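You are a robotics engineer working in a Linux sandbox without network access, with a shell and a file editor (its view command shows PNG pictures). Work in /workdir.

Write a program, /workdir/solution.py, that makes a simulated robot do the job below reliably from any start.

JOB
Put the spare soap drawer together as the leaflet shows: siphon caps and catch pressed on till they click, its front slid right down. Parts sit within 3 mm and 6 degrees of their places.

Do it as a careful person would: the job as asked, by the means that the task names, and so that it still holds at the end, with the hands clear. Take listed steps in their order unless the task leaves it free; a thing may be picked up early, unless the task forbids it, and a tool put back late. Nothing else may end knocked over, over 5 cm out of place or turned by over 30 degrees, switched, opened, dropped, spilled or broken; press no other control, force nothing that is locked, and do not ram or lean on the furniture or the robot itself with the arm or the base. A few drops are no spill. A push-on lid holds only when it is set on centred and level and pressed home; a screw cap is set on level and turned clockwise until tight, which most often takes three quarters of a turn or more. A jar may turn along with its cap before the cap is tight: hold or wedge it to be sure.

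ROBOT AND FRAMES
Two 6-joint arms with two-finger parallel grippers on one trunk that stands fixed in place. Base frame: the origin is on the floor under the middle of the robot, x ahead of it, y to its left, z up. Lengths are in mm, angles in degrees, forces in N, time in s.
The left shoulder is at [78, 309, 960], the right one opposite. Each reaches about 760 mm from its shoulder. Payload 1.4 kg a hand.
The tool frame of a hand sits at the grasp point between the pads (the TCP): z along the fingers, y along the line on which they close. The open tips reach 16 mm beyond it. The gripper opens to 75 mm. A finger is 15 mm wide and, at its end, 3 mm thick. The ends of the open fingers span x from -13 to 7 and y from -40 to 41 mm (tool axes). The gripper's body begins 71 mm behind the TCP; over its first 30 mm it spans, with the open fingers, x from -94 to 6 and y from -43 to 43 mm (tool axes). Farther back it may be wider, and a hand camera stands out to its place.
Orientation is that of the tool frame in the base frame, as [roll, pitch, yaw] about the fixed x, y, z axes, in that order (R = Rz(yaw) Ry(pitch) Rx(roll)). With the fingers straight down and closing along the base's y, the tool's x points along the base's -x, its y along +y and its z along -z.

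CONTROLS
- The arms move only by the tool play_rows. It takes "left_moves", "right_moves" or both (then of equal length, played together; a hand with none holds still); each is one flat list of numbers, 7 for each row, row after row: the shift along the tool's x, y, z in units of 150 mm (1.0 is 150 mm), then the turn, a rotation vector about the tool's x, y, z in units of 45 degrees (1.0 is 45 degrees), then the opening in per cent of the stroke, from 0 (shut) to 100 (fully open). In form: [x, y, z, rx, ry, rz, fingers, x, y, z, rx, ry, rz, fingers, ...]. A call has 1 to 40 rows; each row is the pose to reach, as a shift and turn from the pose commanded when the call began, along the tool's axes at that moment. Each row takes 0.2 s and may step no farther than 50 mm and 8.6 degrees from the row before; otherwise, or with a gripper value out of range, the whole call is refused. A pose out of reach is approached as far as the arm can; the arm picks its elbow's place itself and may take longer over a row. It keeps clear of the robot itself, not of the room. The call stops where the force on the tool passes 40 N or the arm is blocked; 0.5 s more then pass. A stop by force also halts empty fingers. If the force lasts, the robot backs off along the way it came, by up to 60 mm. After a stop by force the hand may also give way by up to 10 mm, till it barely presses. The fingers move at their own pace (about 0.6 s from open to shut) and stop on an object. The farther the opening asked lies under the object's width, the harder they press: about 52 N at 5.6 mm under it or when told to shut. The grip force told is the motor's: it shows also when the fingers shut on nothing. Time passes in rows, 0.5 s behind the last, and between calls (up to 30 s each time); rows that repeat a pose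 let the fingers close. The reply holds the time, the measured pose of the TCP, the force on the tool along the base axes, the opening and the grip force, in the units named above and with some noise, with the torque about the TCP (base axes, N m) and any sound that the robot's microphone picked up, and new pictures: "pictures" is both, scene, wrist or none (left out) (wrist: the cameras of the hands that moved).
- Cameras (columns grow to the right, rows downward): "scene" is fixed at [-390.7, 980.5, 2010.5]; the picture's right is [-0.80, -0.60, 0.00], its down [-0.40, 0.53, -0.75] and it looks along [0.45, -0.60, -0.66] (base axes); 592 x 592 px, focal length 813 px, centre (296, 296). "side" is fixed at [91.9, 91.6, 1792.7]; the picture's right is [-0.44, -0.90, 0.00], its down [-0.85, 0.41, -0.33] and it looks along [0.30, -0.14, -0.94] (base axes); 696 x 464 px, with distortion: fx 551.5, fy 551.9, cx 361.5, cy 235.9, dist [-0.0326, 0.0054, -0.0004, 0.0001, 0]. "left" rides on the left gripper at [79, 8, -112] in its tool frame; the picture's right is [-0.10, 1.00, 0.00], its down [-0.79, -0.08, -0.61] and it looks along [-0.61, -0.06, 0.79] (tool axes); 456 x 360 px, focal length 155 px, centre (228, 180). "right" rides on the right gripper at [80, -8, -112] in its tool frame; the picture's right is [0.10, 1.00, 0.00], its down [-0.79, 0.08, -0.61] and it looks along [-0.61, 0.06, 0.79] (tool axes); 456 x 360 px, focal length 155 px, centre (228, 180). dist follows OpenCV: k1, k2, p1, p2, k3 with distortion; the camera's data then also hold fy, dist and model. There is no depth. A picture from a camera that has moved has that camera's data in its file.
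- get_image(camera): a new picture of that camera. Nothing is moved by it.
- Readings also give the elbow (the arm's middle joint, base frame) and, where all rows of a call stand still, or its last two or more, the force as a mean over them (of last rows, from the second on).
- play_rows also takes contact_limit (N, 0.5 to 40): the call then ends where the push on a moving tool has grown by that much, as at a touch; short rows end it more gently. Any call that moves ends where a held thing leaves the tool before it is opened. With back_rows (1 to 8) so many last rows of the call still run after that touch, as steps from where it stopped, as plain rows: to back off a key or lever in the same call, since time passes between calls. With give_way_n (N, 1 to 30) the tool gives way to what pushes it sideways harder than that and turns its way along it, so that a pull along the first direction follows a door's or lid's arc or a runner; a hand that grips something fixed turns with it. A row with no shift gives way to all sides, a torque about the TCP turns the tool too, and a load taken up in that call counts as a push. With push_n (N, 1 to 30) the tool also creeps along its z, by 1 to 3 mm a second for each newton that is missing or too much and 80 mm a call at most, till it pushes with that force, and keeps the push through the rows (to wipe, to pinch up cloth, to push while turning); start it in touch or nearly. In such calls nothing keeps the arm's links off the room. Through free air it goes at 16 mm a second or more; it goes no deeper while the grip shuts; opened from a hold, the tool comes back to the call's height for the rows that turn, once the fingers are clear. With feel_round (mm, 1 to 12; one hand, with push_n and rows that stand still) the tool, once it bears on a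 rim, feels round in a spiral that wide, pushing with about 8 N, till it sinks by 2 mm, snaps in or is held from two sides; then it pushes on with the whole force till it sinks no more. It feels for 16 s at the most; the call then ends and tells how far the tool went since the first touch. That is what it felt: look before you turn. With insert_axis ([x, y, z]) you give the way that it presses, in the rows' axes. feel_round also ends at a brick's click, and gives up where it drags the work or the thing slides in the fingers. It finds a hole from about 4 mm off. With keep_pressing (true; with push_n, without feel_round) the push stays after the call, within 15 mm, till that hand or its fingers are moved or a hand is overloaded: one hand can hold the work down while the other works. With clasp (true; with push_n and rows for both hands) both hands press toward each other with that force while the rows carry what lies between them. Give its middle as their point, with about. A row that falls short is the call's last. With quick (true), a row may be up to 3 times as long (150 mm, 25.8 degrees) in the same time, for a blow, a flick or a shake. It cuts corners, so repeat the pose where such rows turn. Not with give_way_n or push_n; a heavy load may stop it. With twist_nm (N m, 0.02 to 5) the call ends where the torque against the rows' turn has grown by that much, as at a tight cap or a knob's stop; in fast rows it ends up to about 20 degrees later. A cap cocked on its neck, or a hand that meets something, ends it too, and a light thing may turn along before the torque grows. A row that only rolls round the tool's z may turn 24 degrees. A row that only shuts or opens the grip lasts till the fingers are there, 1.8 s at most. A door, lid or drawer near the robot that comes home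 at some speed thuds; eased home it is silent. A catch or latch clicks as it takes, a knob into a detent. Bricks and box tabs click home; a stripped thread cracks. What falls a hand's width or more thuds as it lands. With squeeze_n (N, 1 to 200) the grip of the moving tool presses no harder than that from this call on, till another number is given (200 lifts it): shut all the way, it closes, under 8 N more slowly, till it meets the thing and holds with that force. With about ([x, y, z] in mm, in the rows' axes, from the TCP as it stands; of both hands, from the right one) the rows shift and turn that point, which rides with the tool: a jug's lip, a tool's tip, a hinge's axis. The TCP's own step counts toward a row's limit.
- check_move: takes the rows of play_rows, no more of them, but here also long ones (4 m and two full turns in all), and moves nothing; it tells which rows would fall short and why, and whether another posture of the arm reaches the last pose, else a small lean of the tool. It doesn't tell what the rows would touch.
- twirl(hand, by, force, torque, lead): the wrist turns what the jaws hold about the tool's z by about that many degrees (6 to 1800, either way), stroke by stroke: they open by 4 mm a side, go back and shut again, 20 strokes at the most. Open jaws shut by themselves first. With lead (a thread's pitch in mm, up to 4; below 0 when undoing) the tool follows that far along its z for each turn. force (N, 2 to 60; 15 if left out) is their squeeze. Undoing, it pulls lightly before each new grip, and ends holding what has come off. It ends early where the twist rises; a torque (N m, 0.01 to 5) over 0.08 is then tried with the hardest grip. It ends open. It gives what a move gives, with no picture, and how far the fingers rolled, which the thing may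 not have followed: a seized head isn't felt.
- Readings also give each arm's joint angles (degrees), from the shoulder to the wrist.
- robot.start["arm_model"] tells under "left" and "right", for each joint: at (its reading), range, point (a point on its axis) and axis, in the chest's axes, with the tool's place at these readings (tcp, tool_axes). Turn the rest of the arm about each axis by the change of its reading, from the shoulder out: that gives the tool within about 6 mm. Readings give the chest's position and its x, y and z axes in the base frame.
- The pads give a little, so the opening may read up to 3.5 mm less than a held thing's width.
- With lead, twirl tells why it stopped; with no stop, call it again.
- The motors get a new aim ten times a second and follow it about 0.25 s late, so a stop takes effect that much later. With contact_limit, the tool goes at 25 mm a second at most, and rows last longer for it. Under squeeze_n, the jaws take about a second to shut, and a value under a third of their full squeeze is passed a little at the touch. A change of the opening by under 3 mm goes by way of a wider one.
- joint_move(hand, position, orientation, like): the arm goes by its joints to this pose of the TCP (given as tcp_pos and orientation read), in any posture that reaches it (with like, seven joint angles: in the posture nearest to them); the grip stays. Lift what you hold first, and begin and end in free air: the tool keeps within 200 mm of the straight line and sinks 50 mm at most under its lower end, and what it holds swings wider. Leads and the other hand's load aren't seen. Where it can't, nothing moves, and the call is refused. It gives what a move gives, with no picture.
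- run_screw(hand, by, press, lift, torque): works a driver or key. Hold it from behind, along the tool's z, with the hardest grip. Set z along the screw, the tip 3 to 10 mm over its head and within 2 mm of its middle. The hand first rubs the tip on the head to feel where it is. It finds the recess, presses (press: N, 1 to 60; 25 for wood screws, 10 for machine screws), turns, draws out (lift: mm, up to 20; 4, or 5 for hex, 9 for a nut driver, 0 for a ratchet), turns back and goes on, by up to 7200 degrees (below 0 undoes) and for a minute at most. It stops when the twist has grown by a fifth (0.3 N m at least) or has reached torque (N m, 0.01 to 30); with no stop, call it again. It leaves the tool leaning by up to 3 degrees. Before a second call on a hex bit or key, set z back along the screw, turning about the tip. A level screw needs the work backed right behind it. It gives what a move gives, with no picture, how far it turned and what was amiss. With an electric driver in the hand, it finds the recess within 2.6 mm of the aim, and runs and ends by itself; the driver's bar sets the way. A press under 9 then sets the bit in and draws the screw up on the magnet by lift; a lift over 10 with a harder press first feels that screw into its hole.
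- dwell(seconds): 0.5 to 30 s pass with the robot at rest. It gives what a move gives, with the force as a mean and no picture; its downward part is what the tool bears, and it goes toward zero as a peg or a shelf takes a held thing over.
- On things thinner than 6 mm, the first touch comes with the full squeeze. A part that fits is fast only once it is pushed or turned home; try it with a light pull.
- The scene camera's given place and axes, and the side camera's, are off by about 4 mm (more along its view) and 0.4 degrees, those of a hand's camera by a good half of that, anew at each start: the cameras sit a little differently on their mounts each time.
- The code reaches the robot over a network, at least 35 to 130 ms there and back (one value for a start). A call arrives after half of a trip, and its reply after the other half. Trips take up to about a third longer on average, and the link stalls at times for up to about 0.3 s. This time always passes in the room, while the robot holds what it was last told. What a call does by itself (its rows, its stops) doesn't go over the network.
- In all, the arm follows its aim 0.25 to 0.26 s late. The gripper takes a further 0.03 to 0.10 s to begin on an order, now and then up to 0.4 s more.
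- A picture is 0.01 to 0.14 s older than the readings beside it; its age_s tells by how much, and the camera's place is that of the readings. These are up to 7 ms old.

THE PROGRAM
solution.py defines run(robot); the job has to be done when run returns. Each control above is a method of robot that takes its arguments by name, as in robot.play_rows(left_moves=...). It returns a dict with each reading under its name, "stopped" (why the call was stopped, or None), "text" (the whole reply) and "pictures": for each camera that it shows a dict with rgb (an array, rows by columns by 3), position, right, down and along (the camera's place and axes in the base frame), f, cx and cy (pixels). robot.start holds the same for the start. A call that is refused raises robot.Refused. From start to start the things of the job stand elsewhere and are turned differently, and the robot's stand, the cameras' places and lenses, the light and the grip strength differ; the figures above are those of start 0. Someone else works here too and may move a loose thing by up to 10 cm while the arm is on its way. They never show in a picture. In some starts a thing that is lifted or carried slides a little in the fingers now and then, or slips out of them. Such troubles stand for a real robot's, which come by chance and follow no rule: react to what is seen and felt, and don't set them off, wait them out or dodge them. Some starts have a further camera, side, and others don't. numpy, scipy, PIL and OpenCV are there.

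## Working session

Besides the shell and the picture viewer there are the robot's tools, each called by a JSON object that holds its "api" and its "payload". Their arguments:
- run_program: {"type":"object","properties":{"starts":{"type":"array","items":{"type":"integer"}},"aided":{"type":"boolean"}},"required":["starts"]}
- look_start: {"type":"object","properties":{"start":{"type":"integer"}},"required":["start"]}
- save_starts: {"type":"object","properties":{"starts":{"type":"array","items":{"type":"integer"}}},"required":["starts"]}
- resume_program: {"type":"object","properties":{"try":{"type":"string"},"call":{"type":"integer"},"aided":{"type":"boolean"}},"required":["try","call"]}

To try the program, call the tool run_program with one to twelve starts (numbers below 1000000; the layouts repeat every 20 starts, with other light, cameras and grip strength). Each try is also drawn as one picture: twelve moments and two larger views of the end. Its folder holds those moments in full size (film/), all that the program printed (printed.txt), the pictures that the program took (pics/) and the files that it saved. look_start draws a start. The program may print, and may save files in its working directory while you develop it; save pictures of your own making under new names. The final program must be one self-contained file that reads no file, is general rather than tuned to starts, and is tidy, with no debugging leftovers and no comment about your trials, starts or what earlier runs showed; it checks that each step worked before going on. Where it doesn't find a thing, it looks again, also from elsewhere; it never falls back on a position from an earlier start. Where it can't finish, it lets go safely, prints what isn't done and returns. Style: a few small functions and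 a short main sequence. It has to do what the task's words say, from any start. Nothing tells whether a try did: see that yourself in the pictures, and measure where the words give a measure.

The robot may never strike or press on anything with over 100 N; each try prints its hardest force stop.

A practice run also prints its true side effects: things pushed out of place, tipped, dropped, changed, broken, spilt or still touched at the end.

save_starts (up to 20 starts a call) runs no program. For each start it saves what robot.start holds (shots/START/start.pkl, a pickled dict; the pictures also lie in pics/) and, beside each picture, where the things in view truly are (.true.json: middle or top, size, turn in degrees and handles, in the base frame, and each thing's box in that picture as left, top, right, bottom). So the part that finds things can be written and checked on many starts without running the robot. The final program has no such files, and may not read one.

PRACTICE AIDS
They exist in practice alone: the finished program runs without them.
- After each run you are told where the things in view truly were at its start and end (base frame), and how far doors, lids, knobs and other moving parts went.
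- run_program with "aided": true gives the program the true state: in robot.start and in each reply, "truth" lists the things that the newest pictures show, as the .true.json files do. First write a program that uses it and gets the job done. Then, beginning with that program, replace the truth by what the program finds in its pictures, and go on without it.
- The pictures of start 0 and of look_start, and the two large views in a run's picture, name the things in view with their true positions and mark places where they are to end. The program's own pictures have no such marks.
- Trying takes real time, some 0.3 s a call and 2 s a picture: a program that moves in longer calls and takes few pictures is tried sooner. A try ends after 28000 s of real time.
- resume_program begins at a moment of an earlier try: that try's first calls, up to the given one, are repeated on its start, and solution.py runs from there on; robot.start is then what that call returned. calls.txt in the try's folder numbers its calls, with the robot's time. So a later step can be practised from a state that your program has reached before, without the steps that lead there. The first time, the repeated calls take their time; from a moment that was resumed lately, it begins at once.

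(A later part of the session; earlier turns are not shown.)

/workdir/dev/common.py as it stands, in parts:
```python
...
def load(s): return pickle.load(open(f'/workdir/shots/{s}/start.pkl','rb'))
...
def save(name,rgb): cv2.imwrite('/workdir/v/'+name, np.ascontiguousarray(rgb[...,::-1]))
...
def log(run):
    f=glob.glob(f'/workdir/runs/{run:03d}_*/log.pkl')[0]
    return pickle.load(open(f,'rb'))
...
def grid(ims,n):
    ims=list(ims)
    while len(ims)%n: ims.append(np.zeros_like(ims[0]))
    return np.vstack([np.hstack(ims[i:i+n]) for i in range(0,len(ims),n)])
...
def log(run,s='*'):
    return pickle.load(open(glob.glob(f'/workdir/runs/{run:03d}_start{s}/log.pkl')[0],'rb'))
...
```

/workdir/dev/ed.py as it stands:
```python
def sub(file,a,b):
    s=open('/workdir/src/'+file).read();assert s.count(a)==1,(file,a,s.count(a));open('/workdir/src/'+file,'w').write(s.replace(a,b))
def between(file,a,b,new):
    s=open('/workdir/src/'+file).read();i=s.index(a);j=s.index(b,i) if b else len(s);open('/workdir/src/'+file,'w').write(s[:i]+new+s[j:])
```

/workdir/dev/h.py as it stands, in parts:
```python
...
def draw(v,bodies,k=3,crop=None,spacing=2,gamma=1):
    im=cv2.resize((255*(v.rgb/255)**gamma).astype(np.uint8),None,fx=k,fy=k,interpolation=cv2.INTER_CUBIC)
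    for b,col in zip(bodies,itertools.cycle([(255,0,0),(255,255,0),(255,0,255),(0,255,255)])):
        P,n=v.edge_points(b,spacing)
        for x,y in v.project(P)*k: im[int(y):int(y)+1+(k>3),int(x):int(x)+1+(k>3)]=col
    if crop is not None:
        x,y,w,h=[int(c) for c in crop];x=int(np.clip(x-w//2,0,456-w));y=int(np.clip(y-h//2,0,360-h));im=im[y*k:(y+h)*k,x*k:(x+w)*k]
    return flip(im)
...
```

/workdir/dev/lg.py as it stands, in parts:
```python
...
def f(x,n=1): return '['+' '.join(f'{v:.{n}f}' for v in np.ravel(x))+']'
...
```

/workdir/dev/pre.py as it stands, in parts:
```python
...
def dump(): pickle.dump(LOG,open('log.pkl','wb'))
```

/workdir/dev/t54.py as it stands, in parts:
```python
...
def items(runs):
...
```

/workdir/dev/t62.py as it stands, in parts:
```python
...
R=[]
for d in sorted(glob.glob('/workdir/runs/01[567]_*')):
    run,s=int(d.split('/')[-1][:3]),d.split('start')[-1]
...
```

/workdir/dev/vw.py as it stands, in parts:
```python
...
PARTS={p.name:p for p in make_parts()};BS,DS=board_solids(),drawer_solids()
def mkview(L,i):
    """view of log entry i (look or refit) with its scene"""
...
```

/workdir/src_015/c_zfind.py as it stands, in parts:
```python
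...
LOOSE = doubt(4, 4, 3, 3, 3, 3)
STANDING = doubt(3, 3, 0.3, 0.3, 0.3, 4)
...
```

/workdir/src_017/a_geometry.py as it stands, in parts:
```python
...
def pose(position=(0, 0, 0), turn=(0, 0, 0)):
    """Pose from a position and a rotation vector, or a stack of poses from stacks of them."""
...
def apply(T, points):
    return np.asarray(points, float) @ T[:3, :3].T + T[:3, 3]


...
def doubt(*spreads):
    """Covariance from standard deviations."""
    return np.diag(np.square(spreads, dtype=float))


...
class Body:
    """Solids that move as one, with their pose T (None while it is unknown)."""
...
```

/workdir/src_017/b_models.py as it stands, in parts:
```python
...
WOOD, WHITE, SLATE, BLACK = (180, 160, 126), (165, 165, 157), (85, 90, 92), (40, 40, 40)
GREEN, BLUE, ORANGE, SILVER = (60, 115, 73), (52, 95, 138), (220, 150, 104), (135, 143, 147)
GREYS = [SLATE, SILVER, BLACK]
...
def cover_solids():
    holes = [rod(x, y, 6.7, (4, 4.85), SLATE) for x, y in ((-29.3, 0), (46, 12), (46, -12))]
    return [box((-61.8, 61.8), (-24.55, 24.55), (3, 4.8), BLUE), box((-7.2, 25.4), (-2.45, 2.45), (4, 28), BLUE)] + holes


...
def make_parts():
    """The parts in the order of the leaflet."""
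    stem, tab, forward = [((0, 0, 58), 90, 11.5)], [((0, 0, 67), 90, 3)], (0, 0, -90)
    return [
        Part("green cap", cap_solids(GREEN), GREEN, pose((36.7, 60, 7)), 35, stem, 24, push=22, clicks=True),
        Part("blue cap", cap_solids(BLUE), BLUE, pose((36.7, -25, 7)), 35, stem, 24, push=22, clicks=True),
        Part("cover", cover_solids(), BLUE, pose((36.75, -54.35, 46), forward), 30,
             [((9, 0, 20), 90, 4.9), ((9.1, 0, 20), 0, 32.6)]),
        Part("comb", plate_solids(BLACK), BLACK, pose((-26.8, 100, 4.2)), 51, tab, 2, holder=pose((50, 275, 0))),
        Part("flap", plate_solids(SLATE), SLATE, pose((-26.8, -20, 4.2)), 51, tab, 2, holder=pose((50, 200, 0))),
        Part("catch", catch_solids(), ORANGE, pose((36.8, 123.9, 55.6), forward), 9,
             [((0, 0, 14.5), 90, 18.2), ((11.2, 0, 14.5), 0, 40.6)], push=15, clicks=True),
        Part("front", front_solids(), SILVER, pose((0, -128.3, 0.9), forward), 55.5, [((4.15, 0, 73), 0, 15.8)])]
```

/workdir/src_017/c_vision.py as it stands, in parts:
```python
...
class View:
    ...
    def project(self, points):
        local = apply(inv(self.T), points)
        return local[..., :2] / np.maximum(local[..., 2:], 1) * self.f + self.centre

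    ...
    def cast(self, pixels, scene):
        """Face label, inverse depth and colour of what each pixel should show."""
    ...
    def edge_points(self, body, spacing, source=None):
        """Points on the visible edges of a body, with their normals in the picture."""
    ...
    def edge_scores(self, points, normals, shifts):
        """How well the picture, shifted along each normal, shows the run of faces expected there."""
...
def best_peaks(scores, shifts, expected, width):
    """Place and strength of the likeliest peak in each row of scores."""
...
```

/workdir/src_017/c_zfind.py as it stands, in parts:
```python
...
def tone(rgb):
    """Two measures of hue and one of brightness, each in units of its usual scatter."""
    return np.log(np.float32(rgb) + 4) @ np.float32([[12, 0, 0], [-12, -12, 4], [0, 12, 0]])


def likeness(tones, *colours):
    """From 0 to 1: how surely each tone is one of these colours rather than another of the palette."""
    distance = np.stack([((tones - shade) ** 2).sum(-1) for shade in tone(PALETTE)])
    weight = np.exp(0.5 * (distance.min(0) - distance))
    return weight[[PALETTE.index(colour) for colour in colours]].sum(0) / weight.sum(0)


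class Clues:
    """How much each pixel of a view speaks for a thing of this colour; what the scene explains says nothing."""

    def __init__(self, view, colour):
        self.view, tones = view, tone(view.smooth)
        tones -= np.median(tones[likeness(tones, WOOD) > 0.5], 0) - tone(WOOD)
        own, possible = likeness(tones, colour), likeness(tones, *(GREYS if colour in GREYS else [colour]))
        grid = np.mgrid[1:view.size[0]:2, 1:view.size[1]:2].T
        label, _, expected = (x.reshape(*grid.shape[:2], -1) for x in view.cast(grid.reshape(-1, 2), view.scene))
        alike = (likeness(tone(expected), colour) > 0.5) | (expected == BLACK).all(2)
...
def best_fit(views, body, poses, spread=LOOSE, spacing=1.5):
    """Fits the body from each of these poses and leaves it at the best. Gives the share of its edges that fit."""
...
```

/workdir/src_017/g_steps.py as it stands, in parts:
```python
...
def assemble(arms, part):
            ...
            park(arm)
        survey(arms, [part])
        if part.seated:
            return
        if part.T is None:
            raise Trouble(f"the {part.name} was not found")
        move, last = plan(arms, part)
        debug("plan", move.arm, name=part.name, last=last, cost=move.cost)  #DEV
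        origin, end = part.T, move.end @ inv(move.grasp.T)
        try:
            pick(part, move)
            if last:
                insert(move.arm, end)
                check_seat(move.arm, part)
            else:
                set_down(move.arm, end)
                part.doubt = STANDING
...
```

View /workdir/v/a.png

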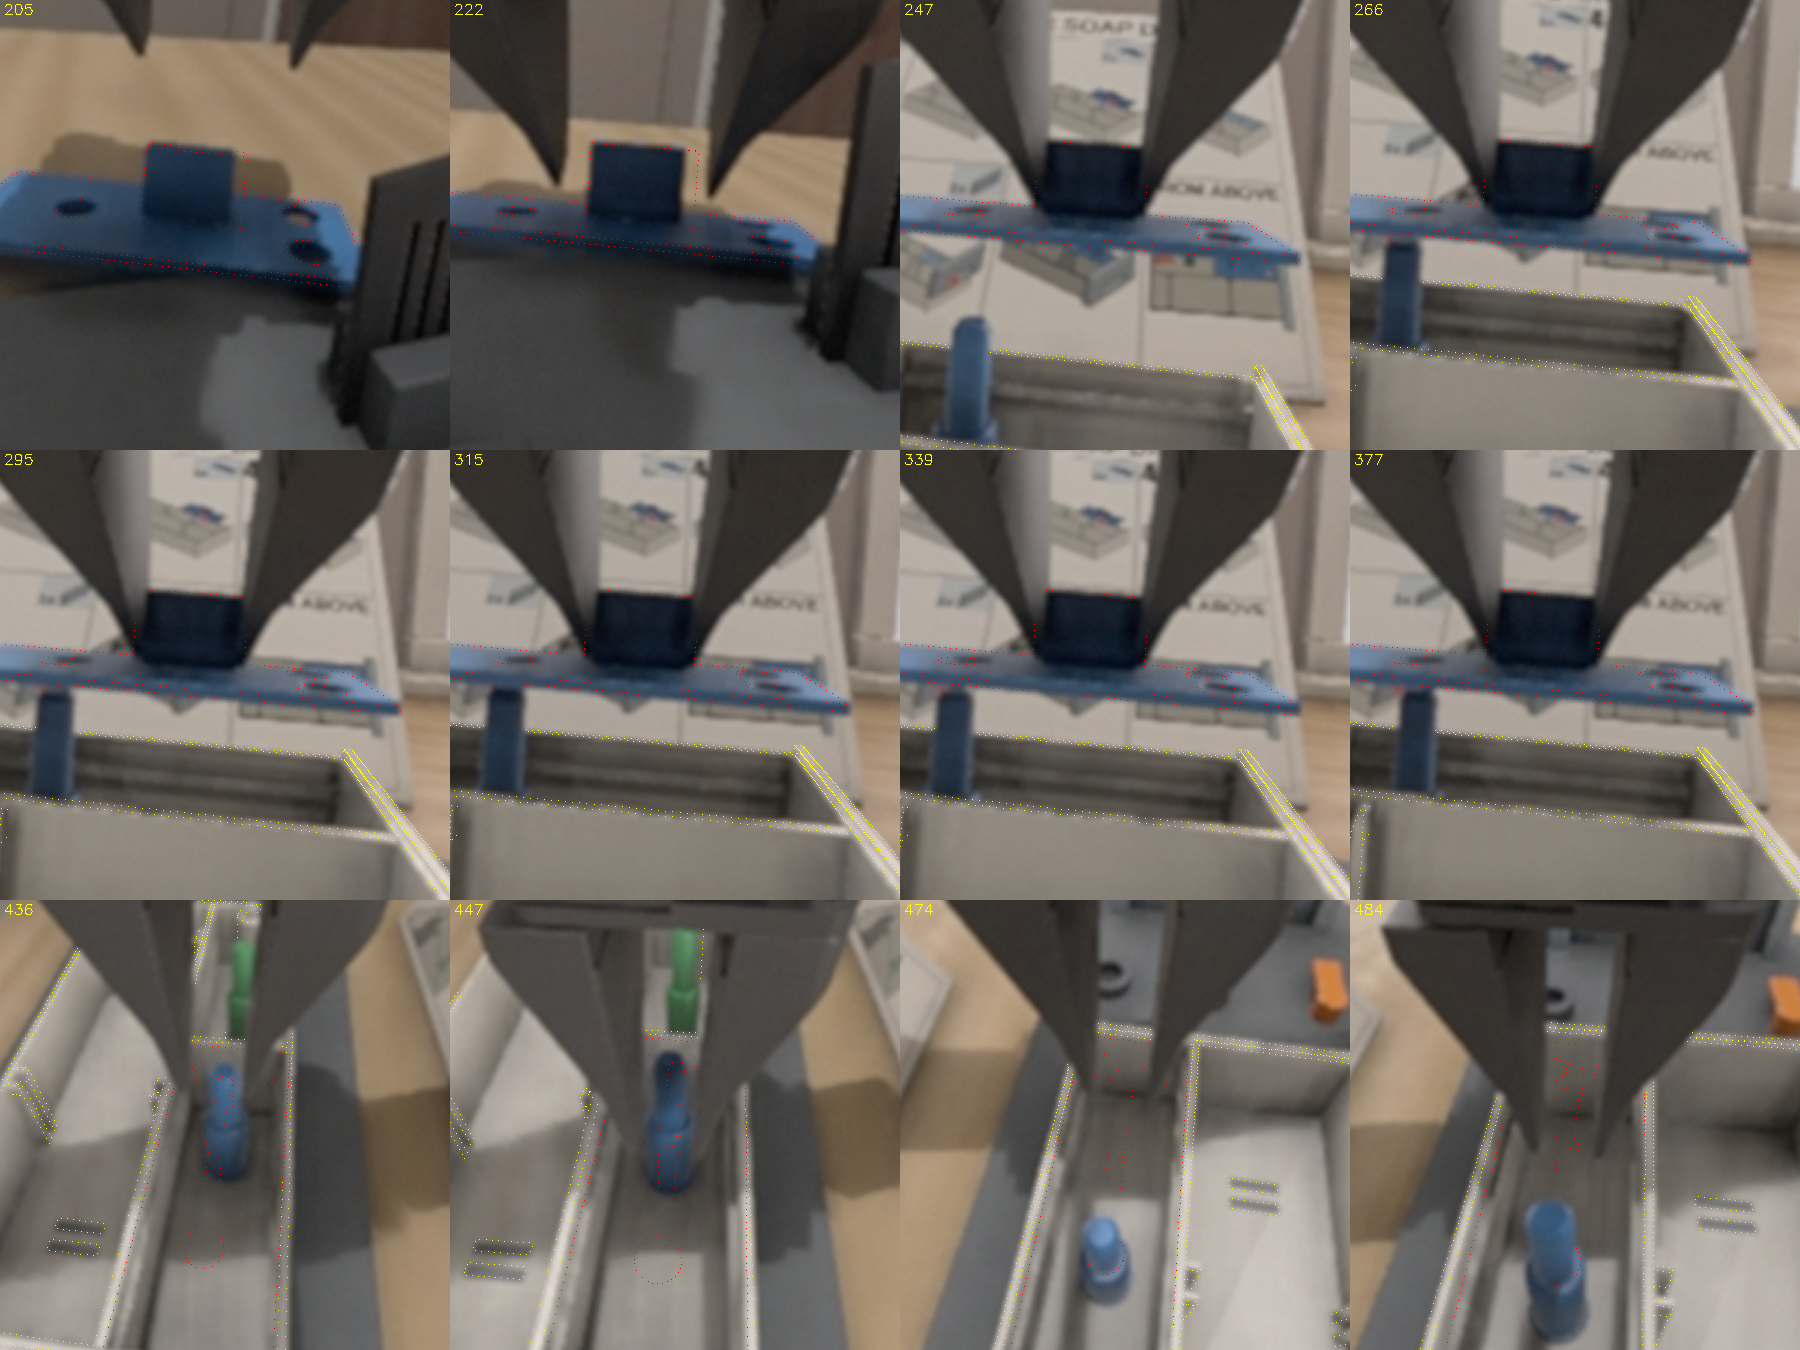

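```bash
cd /workdir/dev; cat t50.py; cat t59.py | head -60; cat common.py | head -50
```

```text
from h import *
from lg import f
import h
class R: pass
Arm.reaches=lambda *a:True
for s in map(int,sys.argv[1].split(',')):
    r=R();r.start=load(s);sc=Scene();arms=[Arm(r,k,sc) for k in('right','left')];O=board(s);tr=truth(s)
    sc.board.T=sc.drawer.T=sc.surroundings.T=pose(O);P={p.name:p for p in sc.parts}
    SH={'green cap':'green siphon cap','blue cap':'blue siphon cap','cover':'softener cover','catch':'release catch','front':'drawer front','flap':'liquid flap','comb':'lint comb'}
    for n,p in P.items(): p.T=truepose(tr[SH[n]])
    if s in S9:
        V=list(views9(['L0','L1'],[s]));p=P['cover']
        for v in V: v.scene+=[p]
        best_fit(V,p,[p.T@pose(turn=(a,b,0)) for a in(-15,0,15) for b in (-10,0,10)],LOOSE*2)
    out=[];t=time.time()
    for p in sc.parts:
        for k in range(3):
            try: m,last=plan(arms,p)
            except Trouble: out.append(p.name+' FAIL');break
            cam=apply(m.start,(79,0,-112))
            if p.name=='cover' or m.cost>7 or not last: out.append(f"{p.name[:5]} {m.arm.side[0]}{m.cost:.0f}"+(f" w{m.grasp.width:.0f} z{f(m.start[:3,2])} cam{f(cam,0)}" if p.name=='cover' and k==0 else '')+('' if last else ' >'+f((m.end@inv(m.grasp.T))[:2,3]-O[:2],0)))
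            p.T=m.end@inv(m.grasp.T)
            if last: break
    print(s,' | '.join(out),round(time.time()-t),flush=True)
from t54 import *
def fview(e,M):
    hand=[Body(finger_solids(e['width'],1 if e['side']=='right' else -1),np.eye(4)),Body(palm_solids(e['width']),np.eye(4))]
    sc=hand+([Body(PARTS[e['held']].solids,e['grip'])] if e['held'] else [])
    return View(dict(rgb=e['rgb'],f=e['f'],cx=e['centre'][0],cy=e['centre'][1]),M,sc),hand
from vw import PARTS
def tip(M):
    p=apply(inv(M),(0,0,8));return np.r_[p[:2]/p[2]*155,norm(p)]
if __name__=='__main__':
  for run in (14,15):
    for d in sorted(glob.glob(f'/workdir/runs/{run:03d}_*')):
        s=int(d.split('start')[-1]);L=log(run,s)
        for side in ('left','right'):
            E=[e for e in L if e['kind']=='look' and e['side']==side];M=E[0]['mount'];R=[]
            for e in E[::max(1,len(E)//14)]:
                v,hand=fview(e,M);sh=fit([v],hand[:1],{v:doubt(1.5,1.5,1.5,.25,.25,.25)},3).shares[0];R.append([*(tip(v.T)-tip(M)),sh,e['width']])
            R=np.array(R);op=R[:,4]>70
            print(s,side,f(M[:3,3]),'open',f(np.median(R[op,:4],0)),f(R[op,:3].std(0)),'shut',f(np.median(R[~op,:4],0)) if (~op).any() else '',f(R[~op,:3].std(0)) if (~op).any() else '')
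import os; os.environ["OPENBLAS_NUM_THREADS"]="1"; os.environ["OMP_NUM_THREADS"]="1"
import pickle, json, glob, numpy as np, cv2
import sys
def load(s): return pickle.load(open(f'/workdir/shots/{s}/start.pkl','rb'))
def truth(s):
    T={}
    for f in glob.glob(f'/workdir/shots/{s}/pics/*.true.json'):
        for t in json.load(open(f))['things']: T[t['name']]=t
    return T
def save(name,rgb): cv2.imwrite('/workdir/v/'+name, np.ascontiguousarray(rgb[...,::-1]))
def proj(p,X):
    X=np.atleast_2d(np.array(X,float))-p['position']
    x=X@p['right'];y=X@p['down'];z=X@p['along']
    x=x/z;y=y/z
    if 'dist' in p:
        k1,k2,p1,p2,k3=p['dist'];r=x*x+y*y;k=1+k1*r+k2*r*r+k3*r**3
        x,y=x*k+2*p1*x*y+p2*(r+2*x*x),y*k+p1*(r+2*y*y)+2*p2*x*y
    return np.c_[p['f']*x+p['cx'],p.get('fy',p['f'])*y+p['cy']]
def log(run):
    f=glob.glob(f'/workdir/runs/{run:03d}_*/log.pkl')[0]
    return pickle.load(open(f,'rb'))
def pics(run,cam=None):
    out=[]
    for e in log(run):
        for c,p in (e[1].get('pictures') or {}).items():
            if cam is None or c in cam: out.append((e[0],c,p,e[1]))
    return out
def grid(ims,n):
    ims=list(ims)
    while len(ims)%n: ims.append(np.zeros_like(ims[0]))
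    return np.vstack([np.hstack(ims[i:i+n]) for i in range(0,len(ims),n)])
def up(im,k): return cv2.resize(im,None,fx=k,fy=k,interpolation=cv2.INTER_CUBIC)
BOARD={0:(485,-80),6:(435,20),7:(385,70)}
def board(s):
    T=truth(s%20);f=T['liquid flap']['centre'];return np.array([f[0]-50,f[1]-200,730.])
def rectify(p,O,U,V,ur,vr,k):
    u=np.arange(ur[0],ur[1],1/k);v=np.arange(vr[0],vr[1],1/k)
    uu,vv=np.meshgrid(u,v)
    X=np.array(O)+uu.reshape(-1,1)*np.array(U)+vv.reshape(-1,1)*np.array(V)
    q=proj(p,X).reshape(len(v),len(u),2).astype(np.float32)
    return cv2.remap(p['rgb'],q[...,0]-.5,q[...,1]-.5,cv2.INTER_CUBIC)
def ticks(im,ur,vr,k,step=10):
    im=im.copy()
    for u in range(int(np.ceil(ur[0]/step))*step,int(ur[1]),step):
        x=int((u-ur[0])*k);cv2.line(im,(x,0),(x,8),(255,0,0),1)
        if u%(2*step)==0: cv2.putText(im,str(u),(x-10,20),0,.35,(255,255,0),1)
        for v in range(int(np.ceil(vr[0]/step))*step,int(vr[1]),step): cv2.circle(im,(x,int((v-vr[0])*k)),1,(255,0,0),-1)
    for v in range(int(np.ceil(vr[0]/step))*step,int(vr[1]),step):
        y=int((v-vr[0])*k);cv2.putText(im,str(v),(2,y+4),0,.35,(255,255,0),1)
    return im
```

```bash
cd /workdir/dev; cat > t65.py <<'E'
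from vw import *
from lg import f
def cover(x0=-7.2,x1=22,top=28,hy=2.45,h0=-29.3,h1=46,hy1=12,r0=6.7,r1=6.7,L=61.8,W=24.55):
    holes=[rod(x,y,r,(4,4.85),SLATE) for x,y,r in((h0,0,r0),(h1,hy1,r1),(h1,-hy1,r1))]
    return [box((-L,L),(-W,W),(3,4.8),BLUE),box((x0,x1),(-hy,hy),(4,top),BLUE)]+holes
V=[]
for d in sorted(glob.glob('/workdir/runs/01[567]_*')):
    run,s=int(d.split('/')[-1][:3]),d.split('start')[-1];L=log(run,s)
    for i,e in enumerate(L):
        if e['kind']=='refit' and e['part']=='cover' and e['shares'][0]>.75:
            v=mkview(L,i)
            if v.a['held']: continue
            b=v.named['cover'];k=v.scene.index(b);v.scene[k]=b=Body(cover(),b.T);fit([v],[b],{b:doubt(1,1,1,1,1,1)},1);V.append((v,k,b.T))
print(len(V))
def score(**kw):
    S=cover(**kw);tot=n=0
    for v,k,T in V:
        v.scene[k]=b=Body(S,T);P,N=v.edge_points(b,.7);sc,sh=v.edge_scores(P,N,np.array([-.3,0,.3]));tot+=(sh*sc[:,1]/(sc[:,1]+4)).sum();n+=sh.sum()
    return tot/n*1000
for name,vals in dict(x0=np.arange(-9.5,-4,.7),x1=np.arange(19.5,27,.7),top=np.arange(26,30,.5),h0=np.arange(-31,-27,.5),h1=np.arange(44,48,.5),hy1=np.arange(10.5,14,.5),r0=np.arange(5.5,8.5,.4),r1=np.arange(4.5,8,.4)).items():
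    print(name,' '.join(f'{x:.1f}:{score(**{name:x}):.1f}' for x in vals),flush=True)
E
time python t65.py
```

```text
94
x0 -9.5:762.2 -8.8:765.0 -8.1:767.0 -7.4:768.1 -6.7:768.3 -6.0:767.9 -5.3:766.6 -4.6:765.5
x1 19.5:766.6 20.2:767.7 20.9:768.3 21.6:768.4 22.3:767.9 23.0:766.4 23.7:764.1 24.4:761.8 25.1:760.2 25.8:759.4 26.5:758.2
top 26.0:764.5 26.5:766.4 27.0:767.6 27.5:768.2 28.0:768.2 28.5:767.9 29.0:767.0 29.5:765.5
h0 -31.0:757.0 -30.5:762.4 -30.0:765.9 -29.5:767.7 -29.0:768.2 -28.5:767.0 -28.0:764.0 -27.5:759.4
h1 44.0:757.4 44.5:762.3 45.0:765.7 45.5:767.5 46.0:768.2 46.5:767.7 47.0:766.6 47.5:764.0
hy1 10.5:761.6 11.0:765.2 11.5:767.4 12.0:768.2 12.5:767.6 13.0:765.9 13.5:763.2
r0 5.5:759.9 5.9:763.6 6.3:766.5 6.7:768.2 7.1:768.0 7.5:765.4 7.9:759.1 8.3:747.5
r1 4.5:754.0 4.9:757.1 5.3:760.6 5.7:763.7 6.1:766.1 6.5:767.8 6.9:768.3 7.3:767.1 7.7:763.8
real	4m45.579s
user	4m43.065s
sys	0m1.696s
```

```bash
cd /workdir/dev; python - <<'E'
from ed import *
sub('b_models.py','box((-7.2, 25.4), (-2.45, 2.45), (4, 28), BLUE)','box((-7.3, 21.6), (-2.45, 2.45), (4, 27.8), BLUE)')
sub('b_models.py','[((9, 0, 20), 90, 4.9), ((9.1, 0, 20), 0, 32.6)]','[((7.1, 0, 20), 90, 4.9), ((7.1, 0, 20), 0, 29.3)]')
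sub('g_steps.py','origin, end = part.T, move.end @ inv(move.grasp.T)','origin, end = (tool @ inv(move.grasp.T) for tool in (move.start, move.end))')
sub('c_zfind.py','''class Clues:
''','''def balanced_tones(view):
    """The tones of a picture with its colour cast taken out, by the wood of the bench."""
    tones = tone(view.smooth)
    wood = np.r_[tones[likeness(tones, WOOD) > 0.5], [tone(WOOD)]]
    return tones - np.median(wood, 0) + tone(WOOD)


def coloured(views, part):
    """The share of the part's visible surface that can be of its colour."""
    likes = [[0.5]]
    for view in views:
        pixels = np.mgrid[1:view.size[0]:2, 1:view.size[1]:2].T.reshape(-1, 2)
        alone = view.cast(pixels + 0.5, [part])[1]
        u, v = pixels[alone > 0][view.cast(pixels[alone > 0] + 0.5, view.scene)[1] <= alone[alone > 0]].T
        likes.append(likeness(balanced_tones(view)[v, u], *(GREYS if part.colour in GREYS else [part.colour])))
    return np.concatenate(likes).mean()


class Clues:
''')
E
cat > t66.py <<'E'
from vw import *
from lg import f
import collections
P=collections.defaultdict(list);N=collections.defaultdict(list)
for d in sorted(glob.glob('/workdir/runs/01[67]_*')):
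    run,s=int(d.split('/')[-1][:3]),d.split('start')[-1];L=log(run,s);done=set();cur=None;k=0
    for i,e in enumerate(L):
        if e['kind']=='plan': cur=e['name']
        if e['kind']=='refit':
            v=mkview(L,i);b=v.named[e['part']];b.colour=PARTS[e['part']].colour
            kind='held' if v.a['held'] else 'seat' if L[i+1]['kind']=='seated' else 'pick'
            if kind!='held': P[e['part'],kind].append((round(coloured([v],b),2),round(e['shares'][0],2),s,i))
            if kind=='seat':
                done.add(e['part'])
                for n,p in PARTS.items():
                    if n in done or n not in v.named or 'cap' in n: continue
                    b=v.named[n];T0=b.T;b.colour=p.colour;sh=best_fit([v],b,[v.scene[1].T@p.seat],doubt(1,1,1,1,1,1));N[n].append((round(sh,2),round(coloured([v],b),2),s,i));b.T=T0
for k,x in sorted(P.items()): print(k,len(x),[tuple(map(lambda a:a if type(a)==str else float(a),y)) for y in sorted(x)[:5]],'low share',sorted(float(y[1]) for y in x)[:4])
for k,x in sorted(N.items()): print('NEG',k,len(x),[tuple(map(lambda a:a if type(a)==str else float(a),y)) for y in sorted(x)[-5:]])
E
time python t66.py
```

```text
('blue cap', 'pick') 32 [(0.65, 0.89, '1002', 121.0), (0.67, 0.71, '1010', 125.0), (0.74, 0.71, '1010', 114.0), (0.74, 0.85, '1019', 133.0), (0.75, 0.75, '1004', 138.0)] low share [0.61, 0.65, 0.66, 0.66]
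('blue cap', 'seat') 14 [(0.06, 0.81, '1002', 179.0), (0.15, 0.84, '1008', 187.0), (0.25, 0.82, '1011', 237.0), (0.45, 0.66, '1021', 196.0), (0.49, 0.82, '1009', 195.0)] low share [0.55, 0.65, 0.66, 0.7]
('catch', 'pick') 37 [(0.0, 0.35, '1019', 524.0), (0.3, 0.74, '1004', 581.0), (0.78, 0.83, '1004', 572.0), (0.83, 0.58, '1025', 604.0), (0.92, 0.89, '1004', 506.0)] low share [0.35, 0.58, 0.6, 0.69]
('catch', 'seat') 13 [(0.91, 0.61, '1017', 544.0), (0.91, 0.67, '1025', 656.0), (0.95, 0.69, '1016', 594.0), (0.96, 0.64, '1003', 583.0), (0.97, 0.83, '1021', 1012.0)] low share [0.61, 0.64, 0.67, 0.69]
('comb', 'pick') 26 [(0.8, 0.72, '1018', 296.0), (0.86, 0.61, '1002', 278.0), (0.87, 0.71, '1011', 346.0), (0.87, 0.9, '1018', 286.0), (0.88, 0.71, '1017', 298.0)] low share [0.61, 0.71, 0.71, 0.72]
('comb', 'seat') 13 [(0.96, 0.81, '1018', 356.0), (0.98, 0.82, '1011', 416.0), (0.99, 0.73, '1017', 377.0), (0.99, 0.76, '1002', 350.0), (0.99, 0.76, '1008', 381.0)] low share [0.73, 0.76, 0.76, 0.78]
('cover', 'pick') 55 [(0.0, 0.62, '1010', 474.0), (0.02, 0.5, '1010', 610.0), (0.03, 0.35, '1010', 484.0), (0.04, 0.3, '1010', 668.0), (0.04, 0.59, '1010', 567.0)] low share [0.3, 0.35, 0.37, 0.49]
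('cover', 'seat') 13 [(0.15, 0.84, '1008', 299.0), (0.17, 0.79, '1002', 259.0), (0.34, 0.78, '1011', 326.0), (0.4, 0.8, '1007', 363.0), (0.72, 0.69, '1016', 344.0)] low share [0.6, 0.69, 0.74, 0.78]
('flap', 'pick') 28 [(0.74, 0.83, '1002', 359.0), (0.8, 0.79, '1011', 424.0), (0.82, 0.74, '1011', 433.0), (0.84, 0.76, '1002', 371.0), (0.91, 0.85, '1018', 377.0)] low share [0.72, 0.74, 0.76, 0.77]
('flap', 'seat') 13 [(0.97, 0.68, '1002', 444.0), (0.97, 0.74, '1016', 522.0), (0.98, 0.69, '1018', 444.0), (0.98, 0.74, '1011', 497.0), (0.98, 0.76, '1003', 517.0)] low share [0.66, 0.68, 0.69, 0.69]
('front', 'pick') 32 [(0.93, 0.8, '1016', 650.0), (0.95, 0.71, '1002', 563.0), (0.97, 0.55, '1016', 660.0), (0.97, 0.66, '1011', 628.0), (0.97, 0.69, '1003', 599.0)] low share [0.55, 0.65, 0.66, 0.66]
('front', 'seat') 13 [(0.99, 0.74, '1004', 736.0), (0.99, 0.75, '1002', 643.0), (1.0, 0.64, '1019', 849.0), (1.0, 0.7, '1018', 624.0), (1.0, 0.7, '1021', 1097.0)] low share [0.64, 0.7, 0.7, 0.71]
('green cap', 'pick') 32 [(0.77, 0.73, '1025', 42.0), (0.78, 0.75, '1000', 41.0), (0.79, 0.72, '1007', 46.0), (0.8, 0.77, '1004', 42.0), (0.81, 0.82, '1016', 43.0)] low share [0.61, 0.63, 0.68, 0.69]
('green cap', 'seat') 15 [(0.63, 0.81, '1000', 107.0), (0.65, 0.75, '1021', 110.0), (0.72, 0.59, '1025', 116.0), (0.74, 0.69, '1019', 111.0), (0.77, 0.78, '1007', 112.0)] low share [0.59, 0.62, 0.67, 0.69]
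NEG catch 68 [(0.5, 0.01, '1007', 530.0), (0.51, 0.01, '1011', 497.0), (0.53, 0.02, '1008', 381.0), (0.58, 0.01, '1004', 354.0), (0.59, 0.02, '1017', 377.0)]
NEG comb 42 [(0.56, 0.05, '1002', 179.0), (0.56, 0.05, '1008', 113.0), (0.56, 0.95, '1021', 196.0), (0.62, 0.97, '1025', 200.0), (0.63, 0.91, '1004', 191.0)]
NEG cover 29 [(0.67, 0.0, '1000', 107.0), (0.67, 0.0, '1011', 113.0), (0.67, 0.05, '1004', 191.0), (0.69, 0.0, '1019', 111.0), (0.73, 0.0, '1025', 116.0)]
NEG flap 55 [(0.53, 0.96, '1003', 434.0), (0.55, 0.98, '1017', 105.0), (0.58, 0.96, '1004', 354.0), (0.59, 0.42, '1018', 356.0), (0.59, 0.96, '1019', 428.0)]
NEG front 81 [(0.62, 0.74, '1008', 187.0), (0.62, 0.88, '1004', 191.0), (0.63, 0.71, '1018', 110.0), (0.63, 0.78, '1002', 179.0), (0.66, 0.7, '1008', 299.0)]
real	1m33.790s
user	1m31.572s
sys	0m1.754s
```

```bash
cd /workdir/dev; cat > t67.py <<'E'
from vw import *
ims=[]
for run,s,i,n in ((16,1002,179,None),(17,1008,187,None),(17,1008,299,None),(16,1002,259,None),(17,1025,200,'comb'),(17,1019,428,'flap'),(17,1008,299,'front'),(16,1004,354,'flap')):
    L=log(run,s);v=mkview(L,i);b=v.named[n or L[i]['part']]
    if n: best_fit([v],b,[v.scene[1].T@PARTS[n].seat],doubt(1,1,1,1,1,1))
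    c=v.project(apply(b.T,b.corners).mean(0));ims.append(draw(v,[b],3,(c[0],c[1],140,140),1.5,gamma=.8))
save('a.png',grid(ims,4))
E
python t67.py
```

```text
(no output)
```

View /workdir/v/a.png

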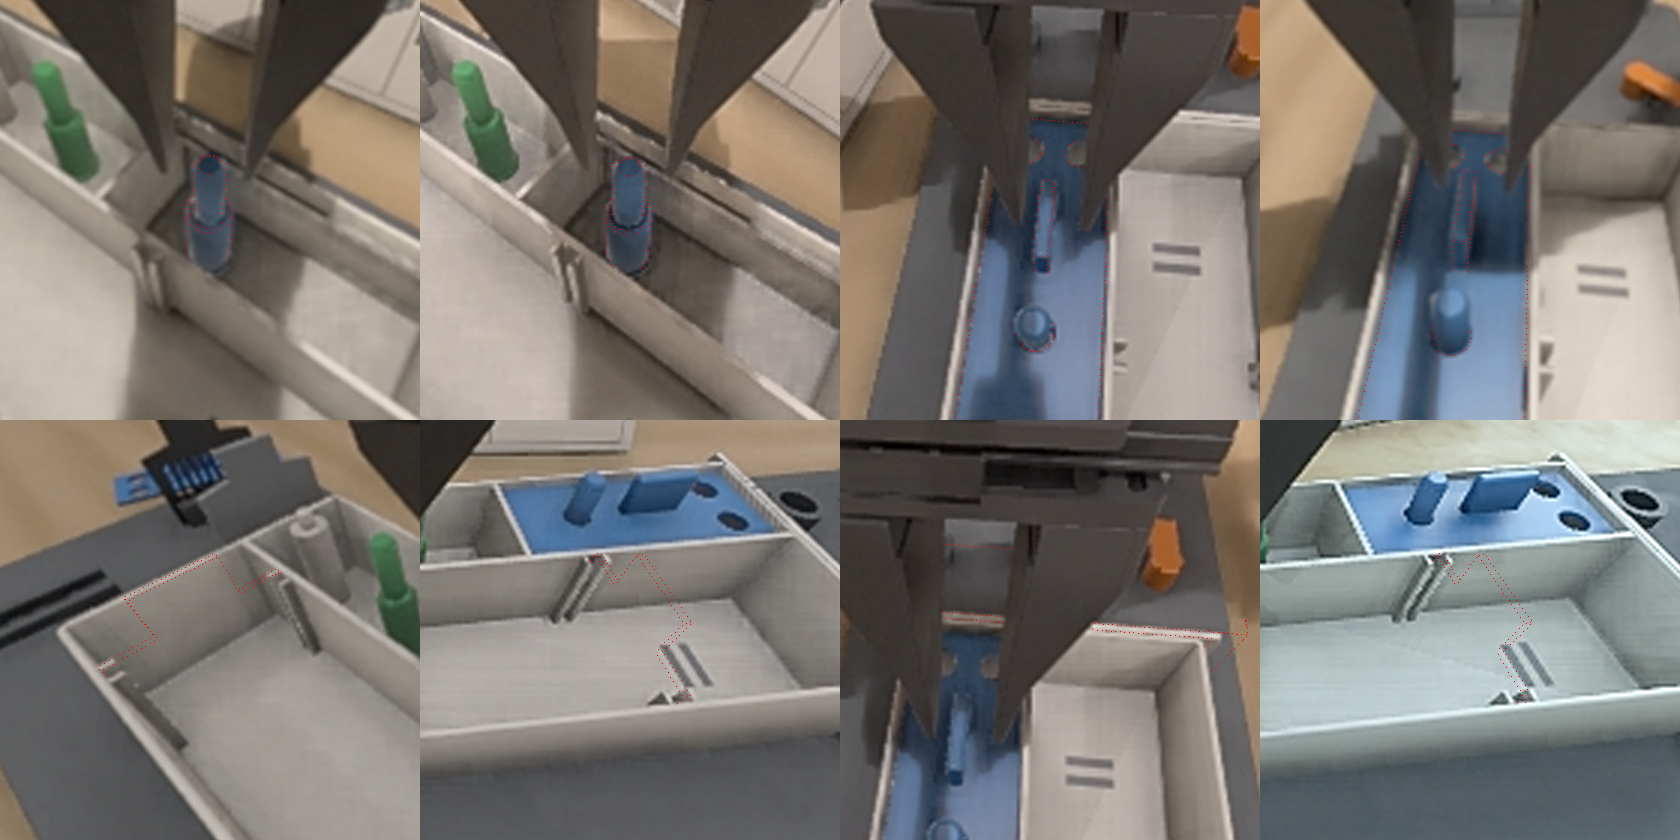

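```bash
cd /workdir/dev; cat > t68.py <<'E'
from vw import *
from lg import f
import collections
def stats(v,b):
    P,N=v.edge_points(b,1.5)
    if len(P)<10: return None
    sh=np.arange(-3,3.1,.5);sc,share=v.edge_scores(P,N,sh);found,st=best_peaks(sc,sh,np.zeros(len(P)),.7)
    # distance to edges of the rest of the scene
    px=v.project(P);rest=[x for x in v.scene if x is not b]
    l=[v.cast(px+s*N,rest)[0] for s in(-1.5,0,1.5)];new=(l[0]==l[1])&(l[1]==l[2])
    return np.c_[found,st,share,new,v.smooth[px[:,1].astype(int),px[:,0].astype(int)].mean(1)]
D=[]
for d in sorted(glob.glob('/workdir/runs/01[67]_*')):
    run,s=int(d.split('/')[-1][:3]),d.split('start')[-1];L=log(run,s);done=set()
    for i,e in enumerate(L):
        if e['kind']=='refit':
            v=mkview(L,i);b=v.named[e['part']];b.colour=PARTS[e['part']].colour
            kind='held' if v.a['held'] else 'seat' if L[i+1]['kind']=='seated' else 'sharp' if 'moved' in e else 'pick'
            if (s=='1010' and i>430) or (s=='1019' and i==524): kind='NEGpick'
            if kind!='held': D.append((e['part'],kind,s,i,stats(v,b)))
            if kind=='seat':
                done.add(e['part'])
                for n,p in PARTS.items():
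                    if n in done or n not in v.named: continue
                    b=v.named[n];T0=b.T;sh=best_fit([v],b,[v.scene[1].T@p.seat],doubt(1,1,1,1,1,1))
                    if sh>0: D.append((n,'NEGseat',s,i,stats(v,b)))
                    b.T=T0
            if kind=='pick':
                T0=b.T
                for k in range(2):
                    a=rng.uniform(0,6.3);sh=best_fit([v],b,[pose((45*np.cos(a),45*np.sin(a),0))@T0],b and STANDING+LOOSE)
                    if sh>0 and norm((b.T-T0)[:3,3])>15: D.append((e['part'],'NEGpick',s,i,stats(v,b)))
pickle.dump([d for d in D if d[4] is not None],open('D68.pkl','wb'))
E
time python t68.py; cat > t69.py <<'E'
from h import *
from lg import f
D=pickle.load(open('D68.pkl','rb'))
def m0(x): return ((abs(x[:,0])<.7)&(x[:,1]>1.5)).sum()/(len(x)+5)
def m1(x,c=5): return ((abs(x[:,0])<.7)*x[:,1]**2/(x[:,1]**2+c*c)).sum()/(len(x)+5)
def m2(x,c=5): x=x[x[:,3]>0];return m1(x,c)
def m3(x): return m1(x,1+x[:,4]/25)
def m4(x): x=x[x[:,3]>0];return m3(x)
for n in ('green cap','blue cap','cover','comb','flap','catch','front'):
  for kind in('pick','seat'):
    line=f'{n[:5]:5} {kind} '
    for m in (m0,m1,m3,m2,m4):
        p=sorted(m(d[4]) for d in D if d[0]==n and d[1]==kind);q=sorted(m(d[4]) for d in D if d[0]==n and d[1]=='NEG'+kind)
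        line+=f" | {f(q[-2:],2)}<{f([p[0],p[1],np.median(p)],2)}"
    print(line)
E
python t69.py
```

```text
green pick  | [0.46 0.49]<[0.61 0.71 0.77] | [0.36 0.39]<[0.36 0.49 0.58] | [0.43 0.44]<[0.51 0.63 0.67] | [0.31 0.31]<[0.36 0.49 0.58] | [0.35 0.35]<[0.51 0.63 0.67]
green seat  | []<[0.59 0.62 0.76] | []<[0.34 0.40 0.60] | []<[0.48 0.53 0.67] | []<[0.34 0.43 0.60] | []<[0.47 0.57 0.68]
blue  pick  | [0.53 0.55]<[0.56 0.59 0.73] | [0.37 0.46]<[0.40 0.46 0.59] | [0.41 0.47]<[0.50 0.50 0.64] | [0.37 0.46]<[0.41 0.47 0.59] | [0.38 0.47]<[0.50 0.51 0.64]
blue  seat  | [0.45 0.53]<[0.55 0.65 0.77] | [0.32 0.40]<[0.41 0.46 0.63] | [0.31 0.34]<[0.49 0.56 0.71] | [0.26 0.39]<[0.40 0.43 0.58] | [0.26 0.33]<[0.50 0.51 0.67]
cover pick  | [0.61 0.97]<[0.36 0.82 0.91] | [0.56 0.90]<[0.30 0.71 0.78] | [0.56 0.92]<[0.30 0.75 0.84] | [0.44 0.91]<[0.28 0.71 0.78] | [0.51 0.92]<[0.29 0.75 0.83]
cover seat  | [0.68 0.71]<[0.58 0.66 0.80] | [0.63 0.65]<[0.51 0.58 0.72] | [0.61 0.61]<[0.54 0.61 0.75] | [0.56 0.65]<[0.44 0.52 0.65] | [0.52 0.64]<[0.48 0.55 0.69]
comb  pick  | [0.72 0.73]<[0.78 0.79 0.86] | [0.61 0.64]<[0.66 0.73 0.79] | [0.65 0.66]<[0.73 0.76 0.83] | [0.65 0.68]<[0.63 0.66 0.79] | [0.69 0.71]<[0.65 0.68 0.80]
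comb  seat  | [0.62 0.62]<[0.75 0.75 0.82] | [0.49 0.49]<[0.65 0.69 0.78] | [0.48 0.49]<[0.69 0.73 0.79] | [0.39 0.39]<[0.62 0.66 0.78] | [0.33 0.34]<[0.64 0.70 0.80]
flap  pick  | [0.71 0.84]<[0.72 0.78 0.84] | [0.68 0.79]<[0.61 0.67 0.71] | [0.68 0.80]<[0.65 0.72 0.76] | [0.61 0.70]<[0.51 0.56 0.64] | [0.64 0.71]<[0.54 0.58 0.70]
flap  seat  | [0.57 0.59]<[0.64 0.65 0.75] | [0.43 0.46]<[0.53 0.53 0.63] | [0.41 0.43]<[0.54 0.56 0.66] | [0.30 0.34]<[0.34 0.41 0.66] | [0.28 0.31]<[0.40 0.48 0.66]
catch pick  | [0.43 0.47]<[0.59 0.70 0.85] | [0.31 0.37]<[0.49 0.60 0.75] | [0.35 0.41]<[0.54 0.66 0.81] | [0.30 0.36]<[0.49 0.60 0.75] | [0.35 0.40]<[0.54 0.66 0.81]
catch seat  | [0.54 0.58]<[0.58 0.67 0.83] | [0.45 0.50]<[0.52 0.60 0.70] | [0.44 0.50]<[0.53 0.62 0.76] | [0.34 0.36]<[0.34 0.50 0.69] | [0.34 0.35]<[0.35 0.54 0.73]
front pick  | [0.74 0.79]<[0.69 0.71 0.82] | [0.68 0.68]<[0.56 0.60 0.75] | [0.67 0.72]<[0.54 0.60 0.74] | [0.67 0.68]<[0.56 0.60 0.75] | [0.67 0.71]<[0.54 0.60 0.74]
front seat  | [0.63 0.64]<[0.63 0.69 0.75] | [0.59 0.60]<[0.46 0.60 0.69] | [0.58 0.59]<[0.51 0.61 0.70] | [0.45 0.50]<[0.54 0.67 0.74] | [0.45 0.49]<[0.58 0.68 0.76]
real	1m42.502s
user	1m41.852s
sys	0m0.795s
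```

```bash
cd /workdir/dev; python - <<'E'
from ed import *
between('c_zfind.py','def coloured(views','class Clues','''def stands_out(views, part):
    """The share of the part's visible surface that looks more like it than like what would be seen behind it."""
    votes = [np.ones(10)]
    for view in views:
        pixels = np.mgrid[0:view.size[0]:2, 0:view.size[1]:2].T.reshape(-1, 2)
        pixels = pixels[view.cast(pixels + 0.5, [part])[1] > 0]
        own, behind = (tone(view.cast(pixels + 0.5, scene)[2]) for scene in
                       (view.scene, [body for body in view.scene if body is not part]))
        seen, way = balanced_tones(view)[pixels[:, 1], pixels[:, 0]] - behind, own - behind
        votes.append(((seen * way).sum(1) > FRAC * (way * way).sum(1))[norm(way, axis=1) > 2])
    return np.concatenate(votes).mean()


''')
E
cat > t70.py <<'E'
from vw import *
from lg import f
import h
def stats(v,b):
    r=[]
    for h.FRAC in (.25,.35,.5,.65): r.append(stands_out([v],b))
    return r
D=[]
for d in sorted(glob.glob('/workdir/runs/01[67]_*')):
    run,s=int(d.split('/')[-1][:3]),d.split('start')[-1];L=log(run,s);done=set()
    for i,e in enumerate(L):
        if e['kind']=='refit':
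            v=mkview(L,i);b=v.named[e['part']];b.colour=PARTS[e['part']].colour
            kind='held' if v.a['held'] else 'seat' if L[i+1]['kind']=='seated' else 'sharp' if 'moved' in e else 'pick'
            if (s=='1010' and i>430) or (s=='1019' and i==524): kind='NEGpick'
            if kind!='held': D.append((e['part'],kind,s,i,stats(v,b),e['shares'][0]))
            if kind=='seat':
                done.add(e['part'])
                for n,p in PARTS.items():
                    if n in done or n not in v.named: continue
                    b=v.named[n];T0=b.T;sh=best_fit([v],b,[v.scene[1].T@p.seat],doubt(1,1,1,1,1,1))
                    if sh>0: D.append((n,'NEGseat',s,i,stats(v,b),sh))
                    b.T=T0
            if kind=='pick':
                T0=b.T
                for k in range(2):
                    a=rng.uniform(0,6.3);sh=best_fit([v],b,[pose((45*np.cos(a),45*np.sin(a),0))@T0],b and STANDING+LOOSE)
                    if sh>0 and norm((b.T-T0)[:3,3])>15: D.append((e['part'],'NEGpick',s,i,stats(v,b),sh))
pickle.dump(D,open('D70.pkl','wb'))
for n in ('green cap','blue cap','cover','comb','flap','catch','front'):
  for kind in('pick','seat'):
    line=f'{n[:5]:5} {kind} '
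    for m in range(4):
        p=sorted(d[4][m] for d in D if d[0]==n and d[1]==kind);q=sorted(d[4][m] for d in D if d[0]==n and d[1]=='NEG'+kind and d[5]>.42)
        line+=f" | {f([np.median(q),*q[-2:]] if q else [],2)}<{f([p[0],p[1],np.median(p)],2)}"
    print(line)
E
time python t70.py
```

```text
green pick  | [0.22 0.23 0.41]<[0.87 0.88 0.90] | [0.18 0.22 0.40]<[0.84 0.85 0.89] | [0.13 0.20 0.38]<[0.82 0.83 0.85] | [0.12 0.16 0.31]<[0.70 0.74 0.80]
green seat  | []<[0.95 0.96 0.98] | []<[0.88 0.93 0.96] | []<[0.80 0.82 0.86] | []<[0.62 0.63 0.71]
blue  pick  | [0.19 0.23 0.44]<[0.83 0.83 0.88] | [0.17 0.18 0.41]<[0.81 0.82 0.87] | [0.16 0.16 0.39]<[0.71 0.76 0.82] | [0.15 0.16 0.33]<[0.63 0.66 0.74]
blue  seat  | [0.09 0.13 0.35]<[0.87 0.88 0.99] | [0.08 0.11 0.35]<[0.76 0.81 0.97] | [0.07 0.10 0.35]<[0.47 0.54 0.92] | [0.06 0.10 0.35]<[0.19 0.25 0.74]
cover pick  | [0.16 0.89 1.00]<[0.54 0.97 1.00] | [0.15 0.89 1.00]<[0.53 0.95 0.99] | [0.13 0.88 0.99]<[0.52 0.87 0.97] | [0.10 0.86 0.95]<[0.44 0.50 0.91]
cover seat  | [0.06 0.09 0.09]<[0.71 0.85 0.98] | [0.04 0.07 0.08]<[0.62 0.71 0.97] | [0.03 0.05 0.05]<[0.41 0.47 0.88] | [0.02 0.03 0.03]<[0.21 0.24 0.72]
comb  pick  | [0.56 0.91 1.00]<[0.65 0.68 0.79] | [0.54 0.88 0.95]<[0.61 0.63 0.75] | [0.43 0.88 0.95]<[0.42 0.49 0.67] | [0.33 0.70 0.95]<[0.28 0.35 0.50]
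comb  seat  | [0.08 0.16 0.18]<[0.86 0.87 0.91] | [0.03 0.07 0.07]<[0.79 0.81 0.85] | [0.02 0.02 0.02]<[0.62 0.67 0.76] | [0.02 0.02 0.02]<[0.33 0.46 0.51]
flap  pick  | [0.64 1.00 1.00]<[0.83 0.88 1.00] | [0.54 1.00 1.00]<[0.67 0.88 0.97] | [0.46 1.00 1.00]<[0.56 0.77 0.89] | [0.36 1.00 1.00]<[0.56 0.65 0.77]
flap  seat  | [0.16 0.27 0.99]<[0.82 0.88 1.00] | [0.13 0.21 0.98]<[0.82 0.86 0.98] | [0.07 0.14 0.97]<[0.79 0.82 0.93] | [0.05 0.10 0.76]<[0.38 0.66 0.79]
catch pick  | [0.06 0.04 0.08]<[1.00 1.00 1.00] | [0.04 0.04 0.05]<[1.00 1.00 1.00] | [0.04 0.04 0.05]<[0.99 1.00 1.00] | [0.04 0.04 0.05]<[0.96 0.98 1.00]
catch seat  | [0.20 0.88 1.00]<[0.99 0.99 1.00] | [0.18 0.81 0.89]<[0.94 0.98 1.00] | [0.11 0.25 0.26]<[0.90 0.96 0.99] | [0.11 0.25 0.26]<[0.88 0.94 0.99]
front pick  | [0.46 1.00 1.00]<[0.69 0.76 0.99] | [0.37 0.99 1.00]<[0.48 0.64 0.98] | [0.26 0.93 0.93]<[0.22 0.48 0.95] | [0.21 0.90 0.92]<[0.15 0.24 0.89]
front seat  | [0.40 0.95 0.97]<[0.75 0.75 0.90] | [0.29 0.94 0.97]<[0.63 0.66 0.84] | [0.16 0.94 0.97]<[0.59 0.61 0.71] | [0.10 0.94 0.94]<[0.51 0.58 0.68]
real	6m4.202s
user	5m56.875s
sys	0m7.183s
```

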